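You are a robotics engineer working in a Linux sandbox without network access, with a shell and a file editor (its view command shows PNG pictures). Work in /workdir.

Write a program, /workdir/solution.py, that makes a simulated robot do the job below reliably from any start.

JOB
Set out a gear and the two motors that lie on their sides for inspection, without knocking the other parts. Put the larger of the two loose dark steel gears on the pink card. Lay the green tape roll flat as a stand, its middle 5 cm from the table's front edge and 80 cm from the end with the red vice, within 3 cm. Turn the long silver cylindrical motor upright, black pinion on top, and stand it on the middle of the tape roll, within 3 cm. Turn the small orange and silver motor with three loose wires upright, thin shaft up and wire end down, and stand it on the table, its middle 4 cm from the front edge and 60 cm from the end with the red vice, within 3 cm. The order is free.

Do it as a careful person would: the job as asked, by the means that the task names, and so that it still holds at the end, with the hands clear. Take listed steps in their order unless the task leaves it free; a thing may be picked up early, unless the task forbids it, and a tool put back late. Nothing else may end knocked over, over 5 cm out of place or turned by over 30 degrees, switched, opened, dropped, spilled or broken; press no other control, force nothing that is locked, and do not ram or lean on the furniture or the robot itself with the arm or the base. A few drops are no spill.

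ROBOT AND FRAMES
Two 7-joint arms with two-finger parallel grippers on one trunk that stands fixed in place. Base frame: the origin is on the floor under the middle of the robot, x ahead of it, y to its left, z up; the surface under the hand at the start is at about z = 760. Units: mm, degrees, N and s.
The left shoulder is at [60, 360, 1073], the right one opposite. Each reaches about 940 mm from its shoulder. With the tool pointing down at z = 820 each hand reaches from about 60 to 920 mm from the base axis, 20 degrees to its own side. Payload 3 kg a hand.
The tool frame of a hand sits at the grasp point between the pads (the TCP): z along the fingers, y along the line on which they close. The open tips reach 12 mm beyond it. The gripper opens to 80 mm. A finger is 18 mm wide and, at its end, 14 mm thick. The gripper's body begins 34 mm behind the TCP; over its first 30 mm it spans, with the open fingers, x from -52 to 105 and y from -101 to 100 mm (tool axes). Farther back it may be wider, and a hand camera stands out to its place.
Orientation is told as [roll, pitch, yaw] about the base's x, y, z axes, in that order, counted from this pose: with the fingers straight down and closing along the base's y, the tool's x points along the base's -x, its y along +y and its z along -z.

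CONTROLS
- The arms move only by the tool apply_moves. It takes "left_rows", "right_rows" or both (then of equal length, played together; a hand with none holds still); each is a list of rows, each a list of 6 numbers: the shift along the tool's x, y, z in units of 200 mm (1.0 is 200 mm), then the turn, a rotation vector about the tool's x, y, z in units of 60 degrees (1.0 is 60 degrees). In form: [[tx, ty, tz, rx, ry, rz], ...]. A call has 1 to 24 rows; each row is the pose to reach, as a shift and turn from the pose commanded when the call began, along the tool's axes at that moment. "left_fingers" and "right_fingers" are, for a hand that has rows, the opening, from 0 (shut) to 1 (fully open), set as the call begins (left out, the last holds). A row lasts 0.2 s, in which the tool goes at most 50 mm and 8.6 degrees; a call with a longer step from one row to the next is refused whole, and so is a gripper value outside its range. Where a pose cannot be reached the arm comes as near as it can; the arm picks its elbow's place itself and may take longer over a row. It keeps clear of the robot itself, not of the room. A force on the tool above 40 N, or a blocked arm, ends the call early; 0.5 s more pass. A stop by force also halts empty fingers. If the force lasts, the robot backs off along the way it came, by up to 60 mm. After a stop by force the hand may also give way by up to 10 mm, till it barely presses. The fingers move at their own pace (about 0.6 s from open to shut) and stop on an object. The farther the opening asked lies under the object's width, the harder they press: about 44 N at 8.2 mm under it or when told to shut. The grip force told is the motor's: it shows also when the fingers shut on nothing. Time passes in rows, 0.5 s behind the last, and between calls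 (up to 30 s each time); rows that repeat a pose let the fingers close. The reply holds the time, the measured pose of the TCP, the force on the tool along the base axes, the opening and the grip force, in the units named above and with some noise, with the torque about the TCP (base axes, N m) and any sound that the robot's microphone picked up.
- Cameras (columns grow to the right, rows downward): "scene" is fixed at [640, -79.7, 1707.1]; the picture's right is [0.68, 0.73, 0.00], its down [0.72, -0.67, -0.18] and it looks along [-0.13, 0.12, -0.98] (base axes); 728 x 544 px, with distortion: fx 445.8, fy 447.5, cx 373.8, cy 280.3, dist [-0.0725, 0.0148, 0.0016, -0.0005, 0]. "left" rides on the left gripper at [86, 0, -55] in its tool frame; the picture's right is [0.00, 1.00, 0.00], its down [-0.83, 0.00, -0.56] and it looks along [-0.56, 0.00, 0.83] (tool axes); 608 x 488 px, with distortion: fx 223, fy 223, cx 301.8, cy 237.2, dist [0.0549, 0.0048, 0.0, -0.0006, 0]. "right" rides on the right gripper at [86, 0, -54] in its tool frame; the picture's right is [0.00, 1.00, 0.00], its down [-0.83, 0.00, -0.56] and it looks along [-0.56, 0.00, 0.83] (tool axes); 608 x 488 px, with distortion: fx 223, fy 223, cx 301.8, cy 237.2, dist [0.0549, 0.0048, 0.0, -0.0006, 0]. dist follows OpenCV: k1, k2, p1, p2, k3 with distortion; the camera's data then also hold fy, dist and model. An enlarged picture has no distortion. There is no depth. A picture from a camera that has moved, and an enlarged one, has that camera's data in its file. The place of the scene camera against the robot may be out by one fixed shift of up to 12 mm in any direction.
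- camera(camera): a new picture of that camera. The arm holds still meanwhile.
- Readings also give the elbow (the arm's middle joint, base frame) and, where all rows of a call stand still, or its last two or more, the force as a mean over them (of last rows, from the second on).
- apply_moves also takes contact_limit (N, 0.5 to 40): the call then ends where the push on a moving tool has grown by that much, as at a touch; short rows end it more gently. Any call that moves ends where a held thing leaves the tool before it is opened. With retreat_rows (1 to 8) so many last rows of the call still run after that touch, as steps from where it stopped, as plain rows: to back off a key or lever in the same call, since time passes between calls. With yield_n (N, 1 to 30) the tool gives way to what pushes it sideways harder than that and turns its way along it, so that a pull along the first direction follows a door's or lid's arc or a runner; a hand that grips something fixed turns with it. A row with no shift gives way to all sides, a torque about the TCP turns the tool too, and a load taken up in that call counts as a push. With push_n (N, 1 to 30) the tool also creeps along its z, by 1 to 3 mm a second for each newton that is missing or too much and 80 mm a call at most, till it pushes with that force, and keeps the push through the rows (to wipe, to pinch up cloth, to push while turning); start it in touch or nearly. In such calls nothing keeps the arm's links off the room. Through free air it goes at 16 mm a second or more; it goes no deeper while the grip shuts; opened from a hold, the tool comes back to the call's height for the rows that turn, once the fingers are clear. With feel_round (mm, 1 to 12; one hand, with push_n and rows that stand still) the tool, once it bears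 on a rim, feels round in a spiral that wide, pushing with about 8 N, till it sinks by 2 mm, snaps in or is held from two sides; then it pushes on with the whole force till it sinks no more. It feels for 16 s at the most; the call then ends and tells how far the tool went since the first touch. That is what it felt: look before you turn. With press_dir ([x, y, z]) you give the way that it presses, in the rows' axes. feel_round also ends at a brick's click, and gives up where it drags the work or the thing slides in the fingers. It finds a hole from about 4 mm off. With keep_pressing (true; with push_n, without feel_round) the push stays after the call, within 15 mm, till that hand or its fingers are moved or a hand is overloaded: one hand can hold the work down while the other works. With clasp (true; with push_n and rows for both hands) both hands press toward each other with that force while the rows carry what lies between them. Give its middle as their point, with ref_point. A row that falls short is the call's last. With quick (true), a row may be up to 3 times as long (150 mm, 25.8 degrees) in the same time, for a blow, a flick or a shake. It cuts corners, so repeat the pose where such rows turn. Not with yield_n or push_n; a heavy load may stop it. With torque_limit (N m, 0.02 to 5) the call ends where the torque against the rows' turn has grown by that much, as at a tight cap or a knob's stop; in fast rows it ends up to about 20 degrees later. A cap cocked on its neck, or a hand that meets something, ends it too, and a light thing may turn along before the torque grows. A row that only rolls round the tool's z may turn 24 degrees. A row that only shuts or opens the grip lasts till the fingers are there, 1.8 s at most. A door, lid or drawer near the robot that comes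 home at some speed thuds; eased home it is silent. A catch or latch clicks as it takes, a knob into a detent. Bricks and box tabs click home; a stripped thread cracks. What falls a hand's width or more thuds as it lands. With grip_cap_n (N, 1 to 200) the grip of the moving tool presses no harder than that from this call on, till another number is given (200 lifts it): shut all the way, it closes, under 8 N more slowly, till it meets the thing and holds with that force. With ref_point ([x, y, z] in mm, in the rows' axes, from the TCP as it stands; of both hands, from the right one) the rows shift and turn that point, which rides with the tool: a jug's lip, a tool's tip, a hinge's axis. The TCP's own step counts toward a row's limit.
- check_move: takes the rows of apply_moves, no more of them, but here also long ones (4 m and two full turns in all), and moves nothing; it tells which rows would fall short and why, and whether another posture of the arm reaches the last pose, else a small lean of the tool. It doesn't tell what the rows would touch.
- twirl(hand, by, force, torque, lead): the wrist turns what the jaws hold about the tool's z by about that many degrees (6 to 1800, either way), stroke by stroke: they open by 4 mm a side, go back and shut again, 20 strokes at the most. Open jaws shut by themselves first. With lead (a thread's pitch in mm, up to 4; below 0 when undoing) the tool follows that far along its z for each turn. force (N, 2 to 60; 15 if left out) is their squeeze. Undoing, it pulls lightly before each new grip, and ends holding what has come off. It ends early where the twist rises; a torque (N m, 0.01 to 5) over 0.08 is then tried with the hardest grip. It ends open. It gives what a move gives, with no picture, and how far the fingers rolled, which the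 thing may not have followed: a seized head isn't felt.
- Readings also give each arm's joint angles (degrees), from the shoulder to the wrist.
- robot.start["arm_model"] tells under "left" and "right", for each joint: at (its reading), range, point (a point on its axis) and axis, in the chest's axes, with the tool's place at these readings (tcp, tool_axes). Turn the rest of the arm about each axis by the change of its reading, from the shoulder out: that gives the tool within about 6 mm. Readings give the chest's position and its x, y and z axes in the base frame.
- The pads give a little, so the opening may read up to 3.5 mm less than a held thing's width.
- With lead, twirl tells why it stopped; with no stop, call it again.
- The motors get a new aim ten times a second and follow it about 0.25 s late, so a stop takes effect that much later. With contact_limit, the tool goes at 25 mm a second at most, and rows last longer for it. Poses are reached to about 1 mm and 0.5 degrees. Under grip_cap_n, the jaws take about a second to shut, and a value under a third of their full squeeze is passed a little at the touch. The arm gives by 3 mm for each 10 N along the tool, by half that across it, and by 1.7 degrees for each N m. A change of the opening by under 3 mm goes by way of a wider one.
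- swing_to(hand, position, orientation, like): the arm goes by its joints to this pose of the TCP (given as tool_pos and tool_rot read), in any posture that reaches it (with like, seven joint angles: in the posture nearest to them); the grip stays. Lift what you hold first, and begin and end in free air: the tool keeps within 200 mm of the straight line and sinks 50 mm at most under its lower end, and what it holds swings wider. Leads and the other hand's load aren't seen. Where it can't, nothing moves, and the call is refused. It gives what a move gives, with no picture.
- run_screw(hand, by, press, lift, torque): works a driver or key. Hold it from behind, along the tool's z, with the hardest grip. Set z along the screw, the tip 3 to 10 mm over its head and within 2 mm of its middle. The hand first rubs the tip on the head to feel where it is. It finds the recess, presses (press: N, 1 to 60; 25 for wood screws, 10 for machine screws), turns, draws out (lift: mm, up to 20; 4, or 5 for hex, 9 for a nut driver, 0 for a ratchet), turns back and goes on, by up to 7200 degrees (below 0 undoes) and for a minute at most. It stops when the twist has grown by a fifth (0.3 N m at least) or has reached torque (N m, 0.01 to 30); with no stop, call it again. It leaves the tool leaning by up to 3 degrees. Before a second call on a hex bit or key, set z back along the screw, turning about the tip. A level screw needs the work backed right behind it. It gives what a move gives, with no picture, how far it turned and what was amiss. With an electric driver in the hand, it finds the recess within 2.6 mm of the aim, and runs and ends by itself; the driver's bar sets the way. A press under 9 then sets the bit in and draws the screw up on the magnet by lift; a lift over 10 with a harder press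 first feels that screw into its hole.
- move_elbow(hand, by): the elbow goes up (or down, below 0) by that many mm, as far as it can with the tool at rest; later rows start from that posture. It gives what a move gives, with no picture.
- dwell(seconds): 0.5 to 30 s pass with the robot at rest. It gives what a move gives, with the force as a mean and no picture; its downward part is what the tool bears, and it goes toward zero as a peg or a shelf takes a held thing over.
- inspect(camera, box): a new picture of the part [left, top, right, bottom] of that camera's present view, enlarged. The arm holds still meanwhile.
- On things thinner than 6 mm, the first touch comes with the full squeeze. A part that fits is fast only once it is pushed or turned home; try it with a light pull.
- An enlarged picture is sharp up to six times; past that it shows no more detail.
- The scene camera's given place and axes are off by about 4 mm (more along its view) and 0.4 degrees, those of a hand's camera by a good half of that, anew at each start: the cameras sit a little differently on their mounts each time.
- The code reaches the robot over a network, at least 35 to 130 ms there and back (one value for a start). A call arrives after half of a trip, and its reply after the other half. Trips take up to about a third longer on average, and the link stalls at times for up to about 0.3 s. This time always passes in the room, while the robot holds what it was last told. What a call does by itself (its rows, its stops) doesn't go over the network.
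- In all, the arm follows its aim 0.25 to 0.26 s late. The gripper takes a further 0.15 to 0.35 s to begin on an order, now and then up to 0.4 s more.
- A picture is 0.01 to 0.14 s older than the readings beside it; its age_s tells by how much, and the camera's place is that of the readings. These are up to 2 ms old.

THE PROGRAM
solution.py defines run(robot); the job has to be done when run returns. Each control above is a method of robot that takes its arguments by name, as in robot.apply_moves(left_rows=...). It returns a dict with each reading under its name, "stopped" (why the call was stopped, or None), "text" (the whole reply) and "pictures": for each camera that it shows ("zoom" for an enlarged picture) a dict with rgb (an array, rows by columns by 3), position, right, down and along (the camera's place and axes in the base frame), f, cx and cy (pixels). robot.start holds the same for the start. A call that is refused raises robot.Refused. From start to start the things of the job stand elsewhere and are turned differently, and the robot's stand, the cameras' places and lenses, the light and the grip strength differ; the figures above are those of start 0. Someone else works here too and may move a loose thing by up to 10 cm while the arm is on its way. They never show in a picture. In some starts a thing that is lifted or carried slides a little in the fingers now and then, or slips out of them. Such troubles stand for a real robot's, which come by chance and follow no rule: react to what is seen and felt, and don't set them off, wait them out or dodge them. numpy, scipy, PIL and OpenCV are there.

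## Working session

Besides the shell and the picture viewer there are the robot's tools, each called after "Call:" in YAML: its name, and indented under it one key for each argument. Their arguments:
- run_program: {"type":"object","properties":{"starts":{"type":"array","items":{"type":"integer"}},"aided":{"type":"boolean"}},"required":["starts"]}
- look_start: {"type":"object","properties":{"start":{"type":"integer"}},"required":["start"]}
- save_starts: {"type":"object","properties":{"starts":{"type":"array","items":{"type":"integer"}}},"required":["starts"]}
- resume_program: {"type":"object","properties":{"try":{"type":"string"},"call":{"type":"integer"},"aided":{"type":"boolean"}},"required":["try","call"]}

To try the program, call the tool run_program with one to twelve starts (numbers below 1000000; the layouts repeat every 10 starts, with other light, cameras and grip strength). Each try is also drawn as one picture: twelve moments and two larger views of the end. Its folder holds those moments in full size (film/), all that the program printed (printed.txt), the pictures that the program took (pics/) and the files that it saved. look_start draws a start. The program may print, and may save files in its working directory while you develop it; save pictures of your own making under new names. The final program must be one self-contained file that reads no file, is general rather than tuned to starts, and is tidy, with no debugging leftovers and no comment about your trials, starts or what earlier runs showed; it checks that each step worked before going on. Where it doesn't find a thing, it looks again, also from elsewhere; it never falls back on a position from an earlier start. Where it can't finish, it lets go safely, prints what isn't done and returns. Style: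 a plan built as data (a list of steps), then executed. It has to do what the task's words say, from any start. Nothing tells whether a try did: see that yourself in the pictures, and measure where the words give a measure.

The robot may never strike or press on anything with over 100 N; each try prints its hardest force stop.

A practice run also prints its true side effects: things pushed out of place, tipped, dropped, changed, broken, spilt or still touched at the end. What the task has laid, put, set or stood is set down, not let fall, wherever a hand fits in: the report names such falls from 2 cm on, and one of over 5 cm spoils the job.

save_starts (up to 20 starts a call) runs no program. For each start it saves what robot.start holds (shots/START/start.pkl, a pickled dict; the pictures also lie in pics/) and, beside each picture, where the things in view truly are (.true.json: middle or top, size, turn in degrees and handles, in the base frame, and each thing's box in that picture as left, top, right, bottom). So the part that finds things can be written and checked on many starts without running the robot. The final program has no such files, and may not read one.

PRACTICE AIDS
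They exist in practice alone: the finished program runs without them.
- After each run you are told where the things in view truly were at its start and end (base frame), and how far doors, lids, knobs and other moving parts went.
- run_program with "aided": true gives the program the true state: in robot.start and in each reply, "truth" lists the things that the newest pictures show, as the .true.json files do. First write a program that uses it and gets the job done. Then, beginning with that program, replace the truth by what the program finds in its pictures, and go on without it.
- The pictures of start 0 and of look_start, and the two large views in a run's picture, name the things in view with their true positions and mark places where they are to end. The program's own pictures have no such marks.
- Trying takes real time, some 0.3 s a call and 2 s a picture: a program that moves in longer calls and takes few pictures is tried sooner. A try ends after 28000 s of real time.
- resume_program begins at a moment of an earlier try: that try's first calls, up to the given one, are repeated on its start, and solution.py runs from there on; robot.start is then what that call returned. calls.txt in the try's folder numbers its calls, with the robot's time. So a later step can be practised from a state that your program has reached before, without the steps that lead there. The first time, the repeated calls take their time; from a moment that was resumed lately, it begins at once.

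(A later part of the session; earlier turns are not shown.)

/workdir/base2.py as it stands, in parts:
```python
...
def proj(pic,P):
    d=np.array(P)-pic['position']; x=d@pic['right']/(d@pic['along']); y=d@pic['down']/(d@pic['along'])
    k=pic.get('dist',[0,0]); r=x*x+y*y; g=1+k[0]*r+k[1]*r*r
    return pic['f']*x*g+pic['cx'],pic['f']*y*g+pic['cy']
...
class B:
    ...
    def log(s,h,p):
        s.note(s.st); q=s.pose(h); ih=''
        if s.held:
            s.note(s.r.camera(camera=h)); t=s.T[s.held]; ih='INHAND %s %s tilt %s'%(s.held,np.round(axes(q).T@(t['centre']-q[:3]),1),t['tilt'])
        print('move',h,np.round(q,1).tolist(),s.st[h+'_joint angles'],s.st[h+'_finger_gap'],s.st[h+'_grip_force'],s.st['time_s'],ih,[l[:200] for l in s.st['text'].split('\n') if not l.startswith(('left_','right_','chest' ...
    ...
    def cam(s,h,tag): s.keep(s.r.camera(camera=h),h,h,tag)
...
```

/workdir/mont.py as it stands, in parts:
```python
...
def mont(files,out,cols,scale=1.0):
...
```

```bash
cd /workdir; for s in 20 21 22 23 24 25 26 27 28 29; do echo == $s; grep "INHAND" runs/008_start$s/printed.txt | python3 -c "
import sys,re
prev=None
for l in sys.stdin:
    m=re.match(r'move (\w+) \[(.*?)\] \[(.*?)\] (\S+) (\S+) (\S+) INHAND (\w+) \[(.*?)\] tilt (\d+) (.*)',l)
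    h,p,j,gap,f,t,k,ih,tilt,rest=m.groups()
    ih=[float(x) for x in ih.split()]
    if prev and prev[0]==k and float(t)-prev[2]<8 and (max(abs(a-b) for a,b in zip(ih,prev[1]))>2.5 or 'left the' in rest):
        print(k,'from',prev[3],prev[1],'to',p,ih,'gap',gap,'F',f,'t',prev[2],t,'tilt',tilt,rest[:70])
    prev=(k,ih,float(t),p)
"; done
```

```text
== 20
== 21
gear from 773.3, 59.6, 797.3, 0.1, -0.1, 0.1 [0.3, 0.4, 3.3] to 773.7, 59.1, 788.5, 0.1, -0.2, 0.1 [1.8, -0.1, 20.5] gap 0.2 F 15.9 t 57.7 60.5 tilt 0 ['stopped in row 10 (left hand): the held thing left the tool; the com
== 22
gear from 556.3, 165.4, 796.1, -0.2, 0.1, -0.2 [-0.7, -0.4, 3.1] to 737.0, 87.1, 797.1, 0.1, 0.6, -0.3 [145.0, 59.1, 30.7] gap 0.0 F 26.3 t 49.1 51.3 tilt 0 ['stopped in row 8 (left hand): the held thing left the tool; the comm
gear from 590.3, 147.9, 797.9, 0.1, -0.3, 0.1 [-0.7, 0.1, 4.9] to 766.1, 75.1, 799.7, 0.0, 0.2, 0.0 [151.0, 61.9, 32.2] gap 0.0 F 22.1 t 73.6 75.7 tilt 0 ['stopped in row 7 (left hand): the held thing left the tool; the comm
tape from 665.5, -232.1, 787.1, 0.0, 0.0, -0.1 [-0.5, 0.1, 2.1] to 549.9, -119.7, 787.1, 0.1, -0.1, -0.1 [-40.1, -9.3, 18.2] gap 0.2 F 26.7 t 133.0 135.6 tilt 0 ['stopped in row 6 (right hand): the held thing left the tool; the com
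long from 823.5, -81.8, 793.5, 0.2, -10.0, 1.0 [0.6, -0.2, 0.4] to 669.7, -81.9, 794.4, 0.1, -10.0, 1.1 [3.4, -0.1, 15.1] gap 34.7 F 35.5 t 178.9 181.5 tilt 90 []
small from 855.5, 0.9, 779.4, -0.2, -31.9, -2.3 [2.0, -19.9, 3.9] to 854.8, 1.2, 793.3, -0.1, -31.9, -2.3 [17.9, -11.6, 9.2] gap 30.8 F 8.0 t 205.7 207.1 tilt 93 []
small from 854.8, 1.2, 793.3, -0.1, -31.9, -2.3 [17.9, -11.6, 9.2] to 700.2, -27.1, 794.9, -0.2, -31.9, -2.2 [22.7, 3.6, 9.3] gap 1.7 F 35.4 t 207.1 209.6 tilt 90 []
long from 548.1, -121.4, 820.8, 0.0, -45.2, -14.9 [-2.3, -0.0, 0.6] to 609.7, 121.5, 900.1, -0.1, -22.1, -104.5 [-202.9, 3.5, 166.7] gap 79.8 F 0.0 t 306.1 310.7 tilt 0 []
long from 609.7, 121.5, 900.1, -0.1, -22.1, -104.5 [-202.9, 3.5, 166.7] to 548.8, -121.7, 803.8, -0.1, -45.1, -14.9 [-1.8, -0.0, 0.1] gap 36.8 F 34.9 t 310.7 314.8 tilt 0 ["stopped in row 17 (right hand): the force on the tool changed by as 
== 23
small from 805.6, 4.4, 791.9, 0.1, -14.9, -2.1 [0.6, -19.4, 2.8] to 648.1, -26.7, 796.2, 0.1, -14.9, -2.1 [1.5, -19.3, 8.1] gap 48.1 F 21.3 t 145.9 147.8 tilt 91 []
small from 600.0, -58.3, 804.9, 0.0, 44.9, 65.0 [12.4, -0.2, 15.0] to 490.6, 77.3, 810.1, -1.0, -45.1, 20.6 [26.8, -1.0, 35.6] gap 3.2 F 21.3 t 181.4 185.9 tilt 6 []
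== 24
long from 450.9, -118.6, 822.9, 0.0, -44.9, -15.1 [-0.9, -0.4, -0.7] to 511.1, 119.9, 899.1, -0.3, -21.8, -105.0 [-200.5, 4.6, 162.1] gap 79.9 F 0.0 t 243.2 247.9 tilt 0 []
long from 511.1, 119.9, 899.1, -0.3, -21.8, -105.0 [-200.5, 4.6, 162.1] to 451.7, -119.3, 803.8, 0.0, -44.8, -15.0 [-1.0, 0.4, -0.8] gap 36.9 F 28.0 t 247.9 252.3 tilt 0 ["stopped in row 18 (right hand): the force on the tool changed by as 
== 25
long from 451.1, -121.6, 821.1, -0.2, -45.1, -14.9 [-0.7, -0.2, 0.8] to 509.0, 119.6, 899.1, -0.3, -22.2, -104.8 [-200.5, 6.5, 166.2] gap 80.1 F 0.1 t 216.2 220.8 tilt 0 []
long from 509.0, 119.6, 899.1, -0.3, -22.2, -104.8 [-200.5, 6.5, 166.2] to 450.2, -122.3, 804.2, -0.1, -45.2, -14.9 [-1.1, 0.5, -0.0] gap 36.6 F 44.0 t 220.8 224.9 tilt 0 ["stopped in row 17 (right hand): the force on the tool changed by as 
== 26
long from 569.6, -31.0, 794.1, 0.0, -9.9, 1.0 [-0.4, -0.0, 0.2] to 529.7, -269.6, 795.3, 0.0, -10.0, 0.0 [2.6, -0.4, 16.1] gap 34.6 F 33.3 t 118.8 121.5 tilt 90 []
long from 450.7, -68.2, 822.2, 0.1, -44.9, -15.4 [-0.9, -0.7, -0.3] to 508.8, 170.0, 899.9, -0.1, -22.0, -104.8 [-199.1, 5.5, 163.4] gap 80.1 F 0.1 t 229.1 233.8 tilt 0 []
long from 508.8, 170.0, 899.9, -0.1, -22.0, -104.8 [-199.1, 5.5, 163.4] to 450.4, -68.7, 804.1, 0.2, -44.9, -15.5 [-1.1, -0.2, -0.2] gap 36.5 F 43.5 t 233.8 238.3 tilt 0 ["stopped in row 18 (right hand): the force on the tool changed by as 
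== 27
gear from 464.1, 53.5, 772.2, 0.1, 0.0, -0.2 [0.1, 0.5, 4.2] to 464.0, 53.7, 796.3, 0.0, 0.2, -0.2 [-0.1, 1.3, 28.3] gap 0.0 F 25.2 t 50.0 52.1 tilt 0 ['stopped in row 2 (left hand): the held thing left the tool; the comm
small from 546.8, -112.6, 776.0, 0.3, 45.2, 63.3 [11.5, 0.0, 13.0] to 546.7, -112.4, 805.2, 0.4, 45.2, 63.4 [-11.3, -4.4, 47.1] gap 0.0 F 9.2 t 192.7 193.8 tilt 0 []
small from 546.7, -112.4, 805.2, 0.4, 45.2, 63.4 [-11.3, -4.4, 47.1] to 545.6, -111.6, 805.9, 0.1, 44.6, 63.1 [-11.1, -5.7, 47.8] gap 0.0 F 32.0 t 193.8 194.8 tilt 0 ['stopped in row 3 (left hand): the held thing left the tool; the comm
== 28
gear from 561.9, 353.6, 772.1, 0.1, 0.1, 0.1 [-0.1, 0.4, 4.1] to 562.5, 352.3, 797.4, 0.1, 0.1, 0.2 [0.4, -0.4, 29.4] gap 43.5 F 0.1 t 51.5 52.6 tilt 0 []
gear from 562.5, 352.3, 797.4, 0.1, 0.1, 0.2 [0.4, -0.4, 29.4] to 568.5, 339.3, 796.9, 0.1, 0.1, 0.1 [6.4, 12.7, 28.9] gap 0.0 F 16.0 t 52.6 53.7 tilt 0 ['stopped in row 3 (left hand): the held thing left the tool; the comm
long from 620.0, -134.3, 793.0, -0.2, -10.0, 1.3 [0.0, 0.3, 0.0] to 581.2, -372.1, 794.0, -0.2, -10.2, 0.1 [-0.1, 0.2, 15.3] gap 35.0 F 18.7 t 138.7 141.1 tilt 90 []
long from 584.7, -374.7, 780.6, -0.2, 45.0, -0.3 [-0.6, -0.3, 1.6] to 583.9, -374.6, 810.6, -0.2, 45.0, -0.3 [-17.4, 12.7, 27.2] gap 19.5 F 0.1 t 238.9 240.0 tilt 90 []
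long from 583.9, -374.6, 810.6, -0.2, 45.0, -0.3 [-17.4, 12.7, 27.2] to 583.9, -371.5, 810.1, -0.3, 45.1, -0.2 [-17.1, 14.6, 26.8] gap 0.0 F 17.7 t 240.0 241.1 tilt 90 ['stopped in row 1 (right hand): the held thing left the tool; the com
long from 501.4, -172.3, 823.5, 0.3, -45.2, -15.3 [-0.2, 0.0, 3.7] to 560.3, 70.8, 897.5, 0.0, -22.3, -104.8 [-202.4, 7.8, 165.7] gap 80.1 F 0.0 t 267.3 271.9 tilt 1 []
long from 560.3, 70.8, 897.5, 0.0, -22.3, -104.8 [-202.4, 7.8, 165.7] to 501.3, -174.1, 807.4, 0.3, -45.2, -15.3 [-0.3, -0.1, 3.7] gap 37.0 F 22.9 t 271.9 275.6 tilt 1 ["stopped in row 15 (right hand): the force on the tool changed by as 
== 29
long from 449.8, -69.9, 821.1, 0.2, -44.8, -15.3 [-0.8, -0.0, -0.5] to 509.7, 168.7, 899.4, -0.1, -22.1, -105.2 [-198.4, 5.3, 165.2] gap 80.0 F 0.0 t 218.1 222.7 tilt 0 []
long from 509.7, 168.7, 899.4, -0.1, -22.1, -105.2 [-198.4, 5.3, 165.2] to 449.3, -69.1, 803.6, 0.1, -44.8, -15.3 [-0.8, -0.0, -1.3] gap 37.1 F 22.8 t 222.7 226.9 tilt 0 ["stopped in row 18 (right hand): the force on the tool changed by as 
```

```bash
cd /workdir; sed -n 94,125p runs/008_start23/printed.txt | cut -c1-330
```

```text
move left [490.6, 77.3, 810.1, -1.0, -45.1, 20.6] [108.1, 53.1, -63.5, 143.2, -22.8, -3.3, 104.7] 3.2 21.3 185.9 INHAND small [26.8 -1.  35.6] tilt 6 []
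LOST small2 time_s: 185.9
left_tool_pos: [488.6, 76.6, 812.2]
left_tool_rot: [-1.0, -45.1, 20.6]
left_ft_force: [2.7, -3.7, 18.8]
left_moment: [-0.12, -0.02, -0.06]
left_finger_gap: 3.2
left_grip_force: 21.3
left_joint angles: [108.1, 53.1, -63.5, 143.2, -22.8, -3.3, 104.7]
left_elbow: [46.3, 73.0, 1230.4]
right_tool_pos: [379.8, -479.4, 1043.6]
right_tool_rot: [0.2, -0.1, -0.2]
right_ft_force: [-0.8, 0.3, 0.5]
right_moment: [-0.01, 0.02, -0.01]
right_finger_gap: 80.0
right_grip_force: 0.1
right_joint angles: [19.5, -44.8, -37.9, 155.4, -28.2, 65.5, 3.4]
right_elbow: [-90.5, -468.0, 1343.2]
left joints allow a turn about the tool's z of: [350.0, -90.0]
chest position: [-0.4, -0.1, 1073.0]
chest axes: [[1.0, 0.0, 0.0003], [0.0, 1.0, 0.0002], [-0.0003, -0.0002, 1.0]]
MOVED small {'name': 'brushless motor', 'centre': [497.0, 78.0, 766.0], 'size': [30.0, 30.0, 8.0], 'yaw': 5.0, 'tilt': 6, 'foot_top_z': [760.0, 772.0], 'axis': [-0.11, 0.0, 0.99], 'pivot': [497.0, 78.0, 764.0]} {'name': 'brushless motor', 'centre': [405.0, 78.0, 496.0], 'size': [30.0, 30.0, 8.0], 'yaw': 158.0, 'tilt': 153, 'foot
move left [491.0, 80.5, 883.4, 0.1, -44.9, 19.9] [117.3, 43.2, -74.6, 146.8, -20.2, 4.0, 93.7] 0.0 15.7 187.2  []
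Traceback (most recent call last):
  File "solution.py", line 135, in run
    try: f(); break
         ~^^
  File "solution.py", line 128, in small2
    b.move(h,c+20*UP); b.put(h,c,55); b.look(h,'small','check',False); b.park(h)
    ~~~~~~^^^^^^^^^^^
  File "solution.py", line 52, in move
    elif s.st['stopped'] or np.linalg.norm((m-q)[:3])>6: s.cmd[h]=m; raise Lost(s.st['text'])
```

```bash
cd /workdir; cat > ds.py <<'E'
import pickle,glob,cv2,numpy as np
def load(f):
    d=pickle.load(open(f,'rb')); d['pic']['rgb']=cv2.imdecode(d['pic']['rgb'],1); d['file']=f
    for k in('position','right','down','along'): d['pic'][k]=np.array(d['pic'][k],float)
    return d
def get(s,tag,run='008'): return [load(f) for f in sorted(glob.glob('/workdir/runs/%s_start%d/d???_%s.pkl'%(run,s,tag)))]
E
cat mont.py; ls runs/008_start25/*.pkl | xargs -n1 basename | tr '\n' ' '; python3 -c "
from ds import *
from mont import mont
L=[get(s,'first_scene')[0]['pic']['rgb'] for s in (20,21,22,23,24,25)]
print([ (d['tag'],d['pic']['rgb'].shape, round(d['pic']['f'])) for d in get(25,'*')][:30])
import PIL.Image as I
for i,a in enumerate(L): I.fromarray(a).save('v/t%d.png'%i)
"; python3 mont.py v/a.png 3 0.9 v/t[0-5].png
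```

```text
import sys,cv2,numpy as np
def mont(files,out,cols,scale=1.0):
    ims=[cv2.imread(f) if isinstance(f,str) else f for f in files]
    ims=[cv2.resize(i,None,fx=scale,fy=scale,interpolation=cv2.INTER_AREA if scale<1 else cv2.INTER_CUBIC) for i in ims]
    h=max(i.shape[0] for i in ims);w=max(i.shape[1] for i in ims)
    rows=(len(ims)+cols-1)//cols
    M=np.zeros((rows*h,cols*w,3),np.uint8)
    for k,i in enumerate(ims):
        M[k//cols*h:k//cols*h+i.shape[0],k%cols*w:k%cols*w+i.shape[1]]=i
    cv2.imwrite(out,M)
if __name__=='__main__':
    mont(sys.argv[4:],sys.argv[1],int(sys.argv[2]),float(sys.argv[3]))
d001_first_scene.pkl d002_first_tile.pkl d003_first_tile.pkl d004_park_left.pkl d005_park_right.pkl d006_survey_left0.pkl d007_survey_left1.pkl d008_survey_left2.pkl d009_end0.pkl d010_end1.pkl d011_fingers_left.pkl d012_survey_right0.pkl d013_survey_right1.pkl d014_survey_right2.pkl d015_fingers_right.pkl d016_look_gear_full0.pkl d017_look_gear_zoom0.pkl d018_look_gear_full1.pkl d019_look_gear_zoom1.pkl d020_look_gear_full2.pkl d021_look_gear_zoom2.pkl d022_pre_gear.pkl d023_grip_gear.pkl d024_over_gear.pkl d025_after_gear.pkl d026_check_gear_zoom0.pkl d027_check_gear_zoom1.pkl d028_check_gear_zoom2.pkl d029_look_tape_full0.pkl d030_look_tape_zoom0.pkl d031_look_tape_full1.pkl d032_look_tape_zoom1.pkl d033_look_tape_full2.pkl d034_look_tape_zoom2.pkl d035_pre_tape.pkl d036_grip_tape.pkl d037_over_tape.pkl d038_after_tape.pkl d039_look_long_full0.pkl d040_look_long_zoom0.pkl d041_look_long_full1.pkl d042_look_long_zoom1.pkl d043_look_long_full2.pkl d044_look_long_zoom2.pkl d045_pre_long.pkl d046_grip_long.pkl d047_over_long.pkl d048_after_long.pkl d049_look_small_full0.pkl d050_look_small_zoom0.pkl d051_look_small_full1.pkl d052_look_small_zoom1.pkl d053_look_small_full2.pkl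 d054_look_small_zoom2.pkl d055_pre_small.pkl d056_grip_small.pkl d057_over_small.pkl d058_after_small.pkl d059_staged_scene.pkl d060_staged_tile.pkl d061_staged_tile.pkl d062_look_small_full0.pkl d063_look_small_zoom0.pkl d064_look_small_full1.pkl d065_look_small_zoom1.pkl d066_look_small_full2.pkl d067_look_small_zoom2.pkl d068_pre_small.pkl d069_grip_small.pkl d070_over_small.pkl d071_after_small.pkl d072_check_small_zoom0.pkl d073_check_small_zoom1.pkl d074_check_small_zoom2.pkl d075_look_long_full0.pkl d076_look_long_zoom0.pkl d077_look_long_full1.pkl d078_look_long_zoom1.pkl d079_look_long_full2.pkl d080_look_long_zoom2.pkl d081_pre_long.pkl d082_grip_long.pkl d083_side_long.pkl d084_over_long.pkl d085_after_long.pkl d086_sideafter_long.pkl d087_check_long_zoom0.pkl d088_check_long_zoom1.pkl d089_check_long_zoom2.pkl d090_final_scene.pkl d091_final_tile.pkl d092_final_tile.pkl [('first_scene', (544, 728, 3), 530), ('first_tile', (543, 728, 3), 769), ('first_tile', (543, 728, 3), 788), ('park_left', (488, 608, 3), 223), ('park_right', (488, 608, 3), 223), ('survey_left0', (488, 608, 3), 223), ('survey_left1', (488, 608, 3), 223), ('survey_left2', (488, 608, 3), 223), ('end0', (488, 608, 3), 223), ('end1', (488, 608, 3), 223), ('fingers_left', (486, 608, 3), 467), ('survey_right0', (488, 608, 3), 223), ('survey_right1', (488, 608, 3), 223), ('survey_right2', (488, 608, 3), 223), ('fingers_right', (486, 608, 3), 472), ('look_gear_full0', (488, 608, 3), 223), ('look_gear_zoom0', (486, 608, 3), 910), ('look_gear_full1', (488, 608, 3), 223), ('look_gear_zoom1', (486, 608, 3), 787), ('look_gear_full2', (488, 608, 3), 223), ('look_gear_zoom2', (486, 608, 3), 788), ('pre_gear', (486, 608, 3), 559), ('grip_gear', (486, 608, 3), 506), ('over_gear', (486, 608, 3), 509), ('after_gear',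 (486, 608, 3), 710), ('check_gear_zoom0', (486, 608, 3), 902), ('check_gear_zoom1', (486, 608, 3), 782), ('check_gear_zoom2', (486, 608, 3), 782), ('look_tape_full0', (488, 608, 3), 223), ('look_tape_zoom0', (486, 608, 3), 902)]
```

View /workdir/v/a.png

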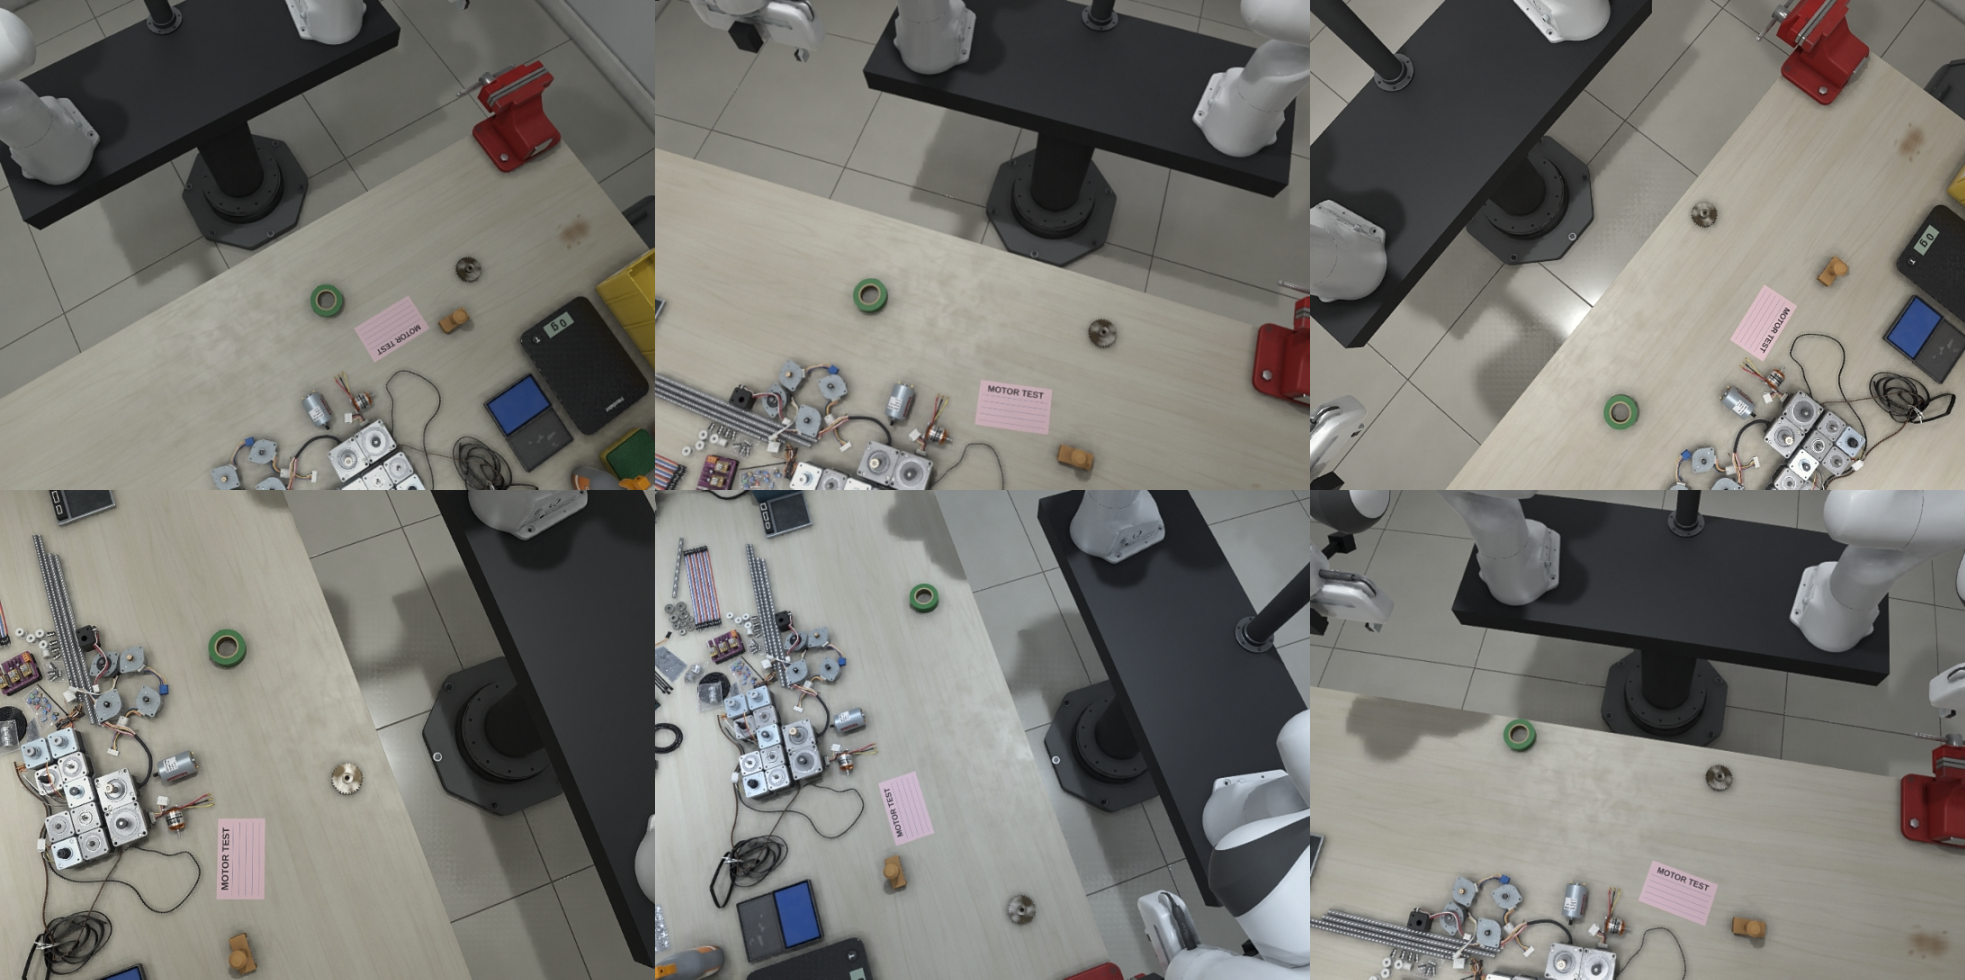

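```bash
cd /workdir; cat >> ds.py <<'E'
def show(ims,out='/workdir/v/a.png',cols=3,scale=1.0):
    from mont import mont
    mont([np.ascontiguousarray(np.clip(i,0,255).astype(np.uint8)[...,::-1]) if i.ndim==3 else cv2.cvtColor(np.clip(i,0,255).astype(np.uint8),cv2.COLOR_GRAY2BGR) for i in ims],out,cols,scale)
E
python3 -c "
from ds import *
L=[d['pic']['rgb'] for t in ('survey_left0','end0','survey_right0','look_gear_zoom0','look_tape_zoom1','look_long_zoom0','look_long_zoom1','look_small_zoom0','look_small_zoom1','check_small_zoom0','check_small_zoom1','check_long_zoom0','check_long_zoom1','grip_long','over_long','grip_small','over_small') for d in get(25,t)]
print(len(L)); show(L,cols=5,scale=0.62)
"
```

```text
25
```

View /workdir/v/a.png

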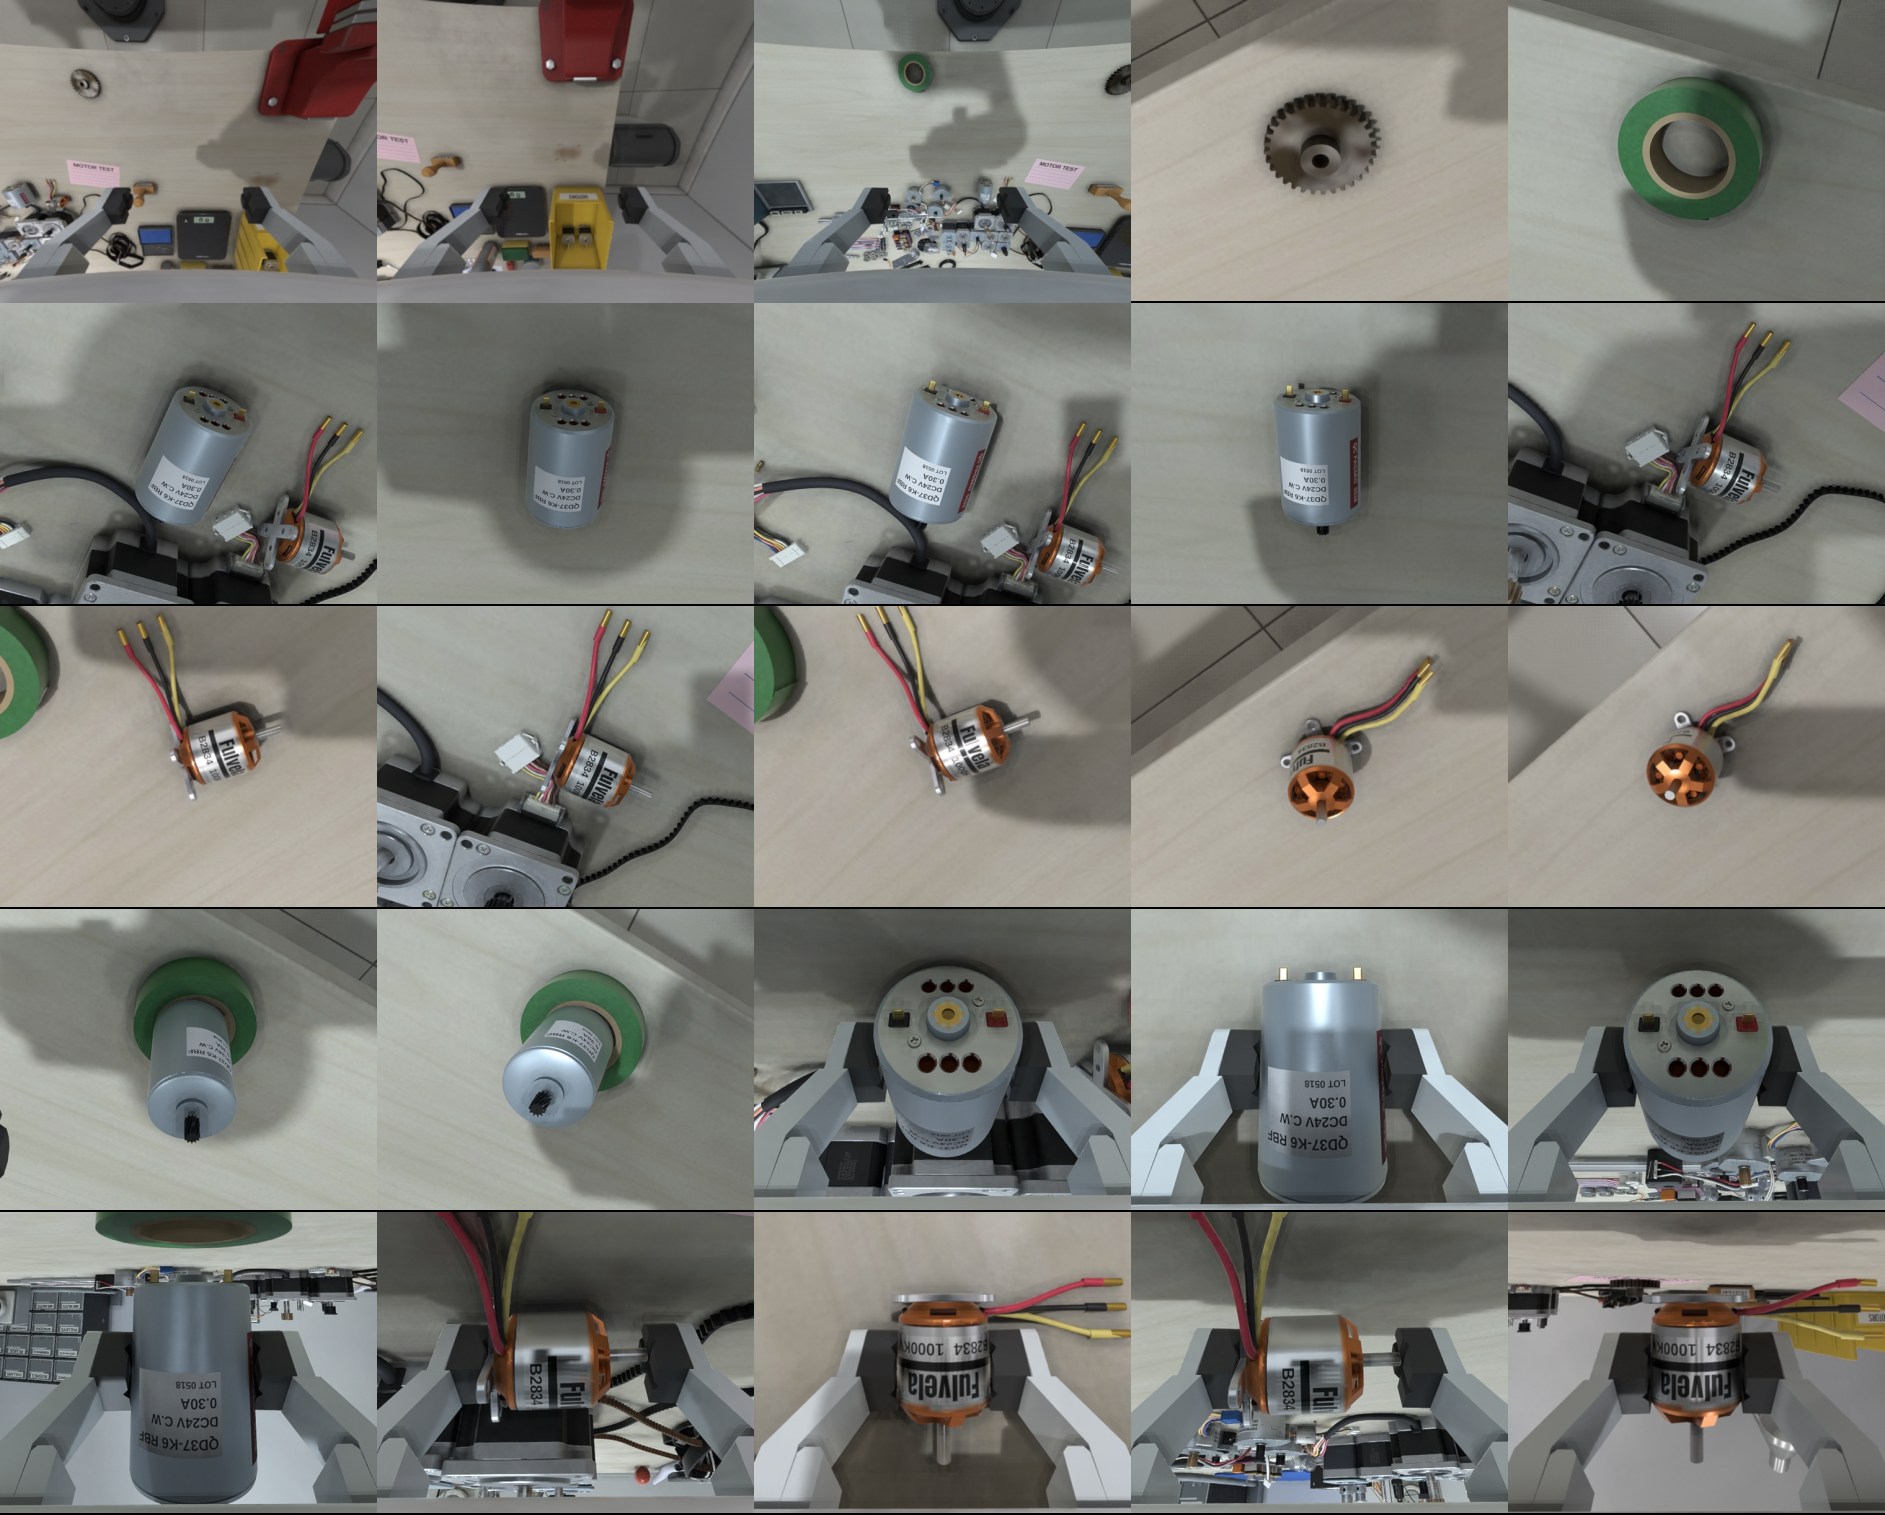

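```bash
cd /workdir; cat > cs.py <<'E'
from ds import *
from base2 import proj
import matplotlib; matplotlib.use('Agg')
E
python3 -c "import matplotlib" 2>&1; cat > cs.py <<'E'
from ds import *
from base2 import proj
np.set_printoptions(precision=2,suppress=True,linewidth=200)
def lc(rgb):
    L=np.log(cv2.GaussianBlur(rgb,(0,0),1.2).astype(np.float32)+8); return np.dstack([L[...,0]-L[...,1],L[...,2]-L[...,1],L.mean(2)])
def samp(d,C,P):
    uv=np.array([proj(d['pic'],p) for p in P]).round().astype(int); ok=(uv>=0).all(1)&(uv[:,0]<C.shape[1])&(uv[:,1]<C.shape[0]); uv=uv[ok]
    return C[uv[:,1],uv[:,0]]
for s in range(20,30):
    D=get(s,'look*zoom1')+get(s,'first_tile')
    out=[]
    for cam in('left','right','scene'):
        m=np.array([np.median(lc(d['pic']['rgb']).reshape(-1,3),0) for d in D if d['cam']==cam]); out.append('%s %s+-%s'%(cam[0],np.median(m,0),m.std(0)))
    print(s,*out)
    o=[]
    for tag,k,offs in(('look_tape_zoom1','tape',[[25*np.cos(a),25*np.sin(a),9] for a in range(12)]),('look_long_zoom1','long',[[x,y,16] for x in(-18,-12,-6) for y in(-9,0,9)]),('check_gear_zoom1','card',[[x,y,0] for x in(-15,0,15) for y in(-45,-38,38,45)]),('first_tile','card',[[x,y,0] for x in(-15,0,15) for y in(-30,0,30)])):
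        d=get(s,tag)[0]; C=lc(d['pic']['rgb']); C-=np.median(C.reshape(-1,3),0); o.append('%s %s'%(k,np.median(samp(d,C,np.array(d['T'][k]['centre'])+offs),0)))
    d=get(s,'look_small_zoom1')[0]; C=lc(d['pic']['rgb']); C-=np.median(C.reshape(-1,3),0); S=samp(d,C,np.array(d['T']['small']['centre'])+[[x,y,8] for x in range(-12,12) for y in range(15,38)]); S=S[S[:,0]>.2]
    print('   ',*o,'orange',np.percentile(S,20,0),np.percentile(S,80,0))
E
python3 cs.py
```

```text
Traceback (most recent call last):
  File "<string>", line 1, in <module>
    import matplotlib
ModuleNotFoundError: No module named 'matplotlib'
20 l [ 0.04 -0.07  5.12]+-[0.   0.   0.05] r [ 0.02 -0.07  4.98]+-[0.   0.01 0.07] s [ 0.01 -0.07  4.93]+-[0.   0.   0.06]
    tape [-0.55 -0.37 -0.66] long [-0.09  0.12  0.02] card [0.11 0.11 0.14] card [0.11 0.11 0.27] orange [ 0.32 -0.52 -0.79] [ 0.53 -0.21 -0.37]
21 l [ 0.08 -0.09  5.14]+-[0.   0.   0.03] r [ 0.01 -0.07  4.92]+-[0.   0.01 0.11] s [ 0.02 -0.06  5.03]+-[0.   0.   0.06]
    tape [-0.49 -0.32 -0.45] long [-0.09  0.12  0.11] card [0.11 0.11 0.14] card [0.11 0.11 0.26] orange [ 0.34 -0.53 -0.76] [ 0.52 -0.23 -0.39]
22 l [ 0.02 -0.05  5.21]+-[0.   0.   0.04] r [ 0.06 -0.09  4.91]+-[0.   0.01 0.09] s [ 0.02 -0.07  5.09]+-[0.   0.   0.05]
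    tape [-0.5  -0.32 -0.47] long [-0.09  0.12  0.15] card [0.1  0.11 0.16] card [0.11 0.12 0.29] orange [ 0.31 -0.5  -0.81] [ 0.52 -0.23 -0.37]
23 l [ 0.03 -0.07  5.17]+-[0.   0.   0.03] r [ 0.04 -0.09  4.91]+-[0.   0.01 0.05] s [ 0.01 -0.08  5.04]+-[0.   0.   0.02]
    tape [-0.5  -0.31 -0.45] long [-0.09  0.12 -0.09] card [0.11 0.11 0.14] card [0.11 0.11 0.2 ] orange [ 0.28 -0.53 -0.77] [ 0.51 -0.17 -0.39]
24 l [-0.01 -0.05  5.14]+-[0.   0.   0.07] r [ 0.02 -0.06  4.95]+-[0.   0.01 0.1 ] s [-0.02 -0.02  5.09]+-[0.   0.   0.04]
    tape [-0.49 -0.32 -0.6 ] long [-0.09  0.11 -0.06] card [0.11 0.11 0.14] card [0.11 0.11 0.23] orange [ 0.3  -0.51 -0.8 ] [ 0.52 -0.21 -0.48]
25 l [ 0.03 -0.06  5.08]+-[0.   0.   0.04] r [-0.02 -0.04  4.87]+-[0.   0.01 0.08] s [ 0.01 -0.05  5.02]+-[0.   0.   0.06]
    tape [-0.48 -0.3  -0.66] long [-0.09  0.12 -0.07] card [0.11 0.11 0.15] card [0.11 0.12 0.28] orange [ 0.28 -0.52 -0.8 ] [ 0.52 -0.19 -0.48]
26 l [ 0.03 -0.07  5.13]+-[0.   0.   0.03] r [ 0.01 -0.08  4.91]+-[0.   0.01 0.07] s [ 0.03 -0.06  5.14]+-[0.   0.   0.05]
    tape [-0.51 -0.34 -0.52] long [-0.09  0.12 -0.06] card [0.11 0.11 0.13] card [0.12 0.11 0.26] orange [ 0.33 -0.48 -0.76] [ 0.5  -0.21 -0.44]
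27 l [ 0.03 -0.08  5.07]+-[0.   0.   0.04] r [-0.02 -0.05  4.9 ]+-[0.   0.01 0.11] s [ 0.08 -0.1   5.08]+-[0.   0.   0.06]
    tape [-0.5  -0.33 -0.35] long [-0.09  0.12 -0.05] card [0.11 0.11 0.14] card [0.11 0.12 0.28] orange [ 0.4  -0.52 -0.86] [ 0.53 -0.31 -0.5 ]
28 l [ 0.04 -0.09  4.94]+-[0.   0.   0.06] r [ 0.02 -0.08  5.05]+-[0.   0.01 0.09] s [-0.01 -0.05  5.1 ]+-[0.   0.   0.05]
    tape [-0.5  -0.32 -0.44] long [-0.09  0.13 -0.16] card [0.1  0.11 0.15] card [0.11 0.12 0.27] orange [ 0.33 -0.5  -0.88] [ 0.52 -0.24 -0.51]
29 l [ 0.04 -0.07  5.01]+-[0. 0. 0.] r [ 0.02 -0.07  4.78]+-[0.   0.01 0.14] s [ 0.01 -0.04  4.99]+-[0.   0.   0.06]
    tape [-0.53 -0.35 -0.43] long [-0.09  0.12 -0.07] card [0.11 0.11 0.14] card [0.11 0.11 0.28] orange [ 0.34 -0.51 -0.8 ] [ 0.52 -0.23 -0.46]
```

```bash
cd /workdir; python3 -c "
from ds import *
L=[get(s,'fingers_'+h)[0]['pic']['rgb'] for s in (20,21,22) for h in ('left','right')]
show(L,cols=3,scale=1)
"
```

```text
(no output)
```

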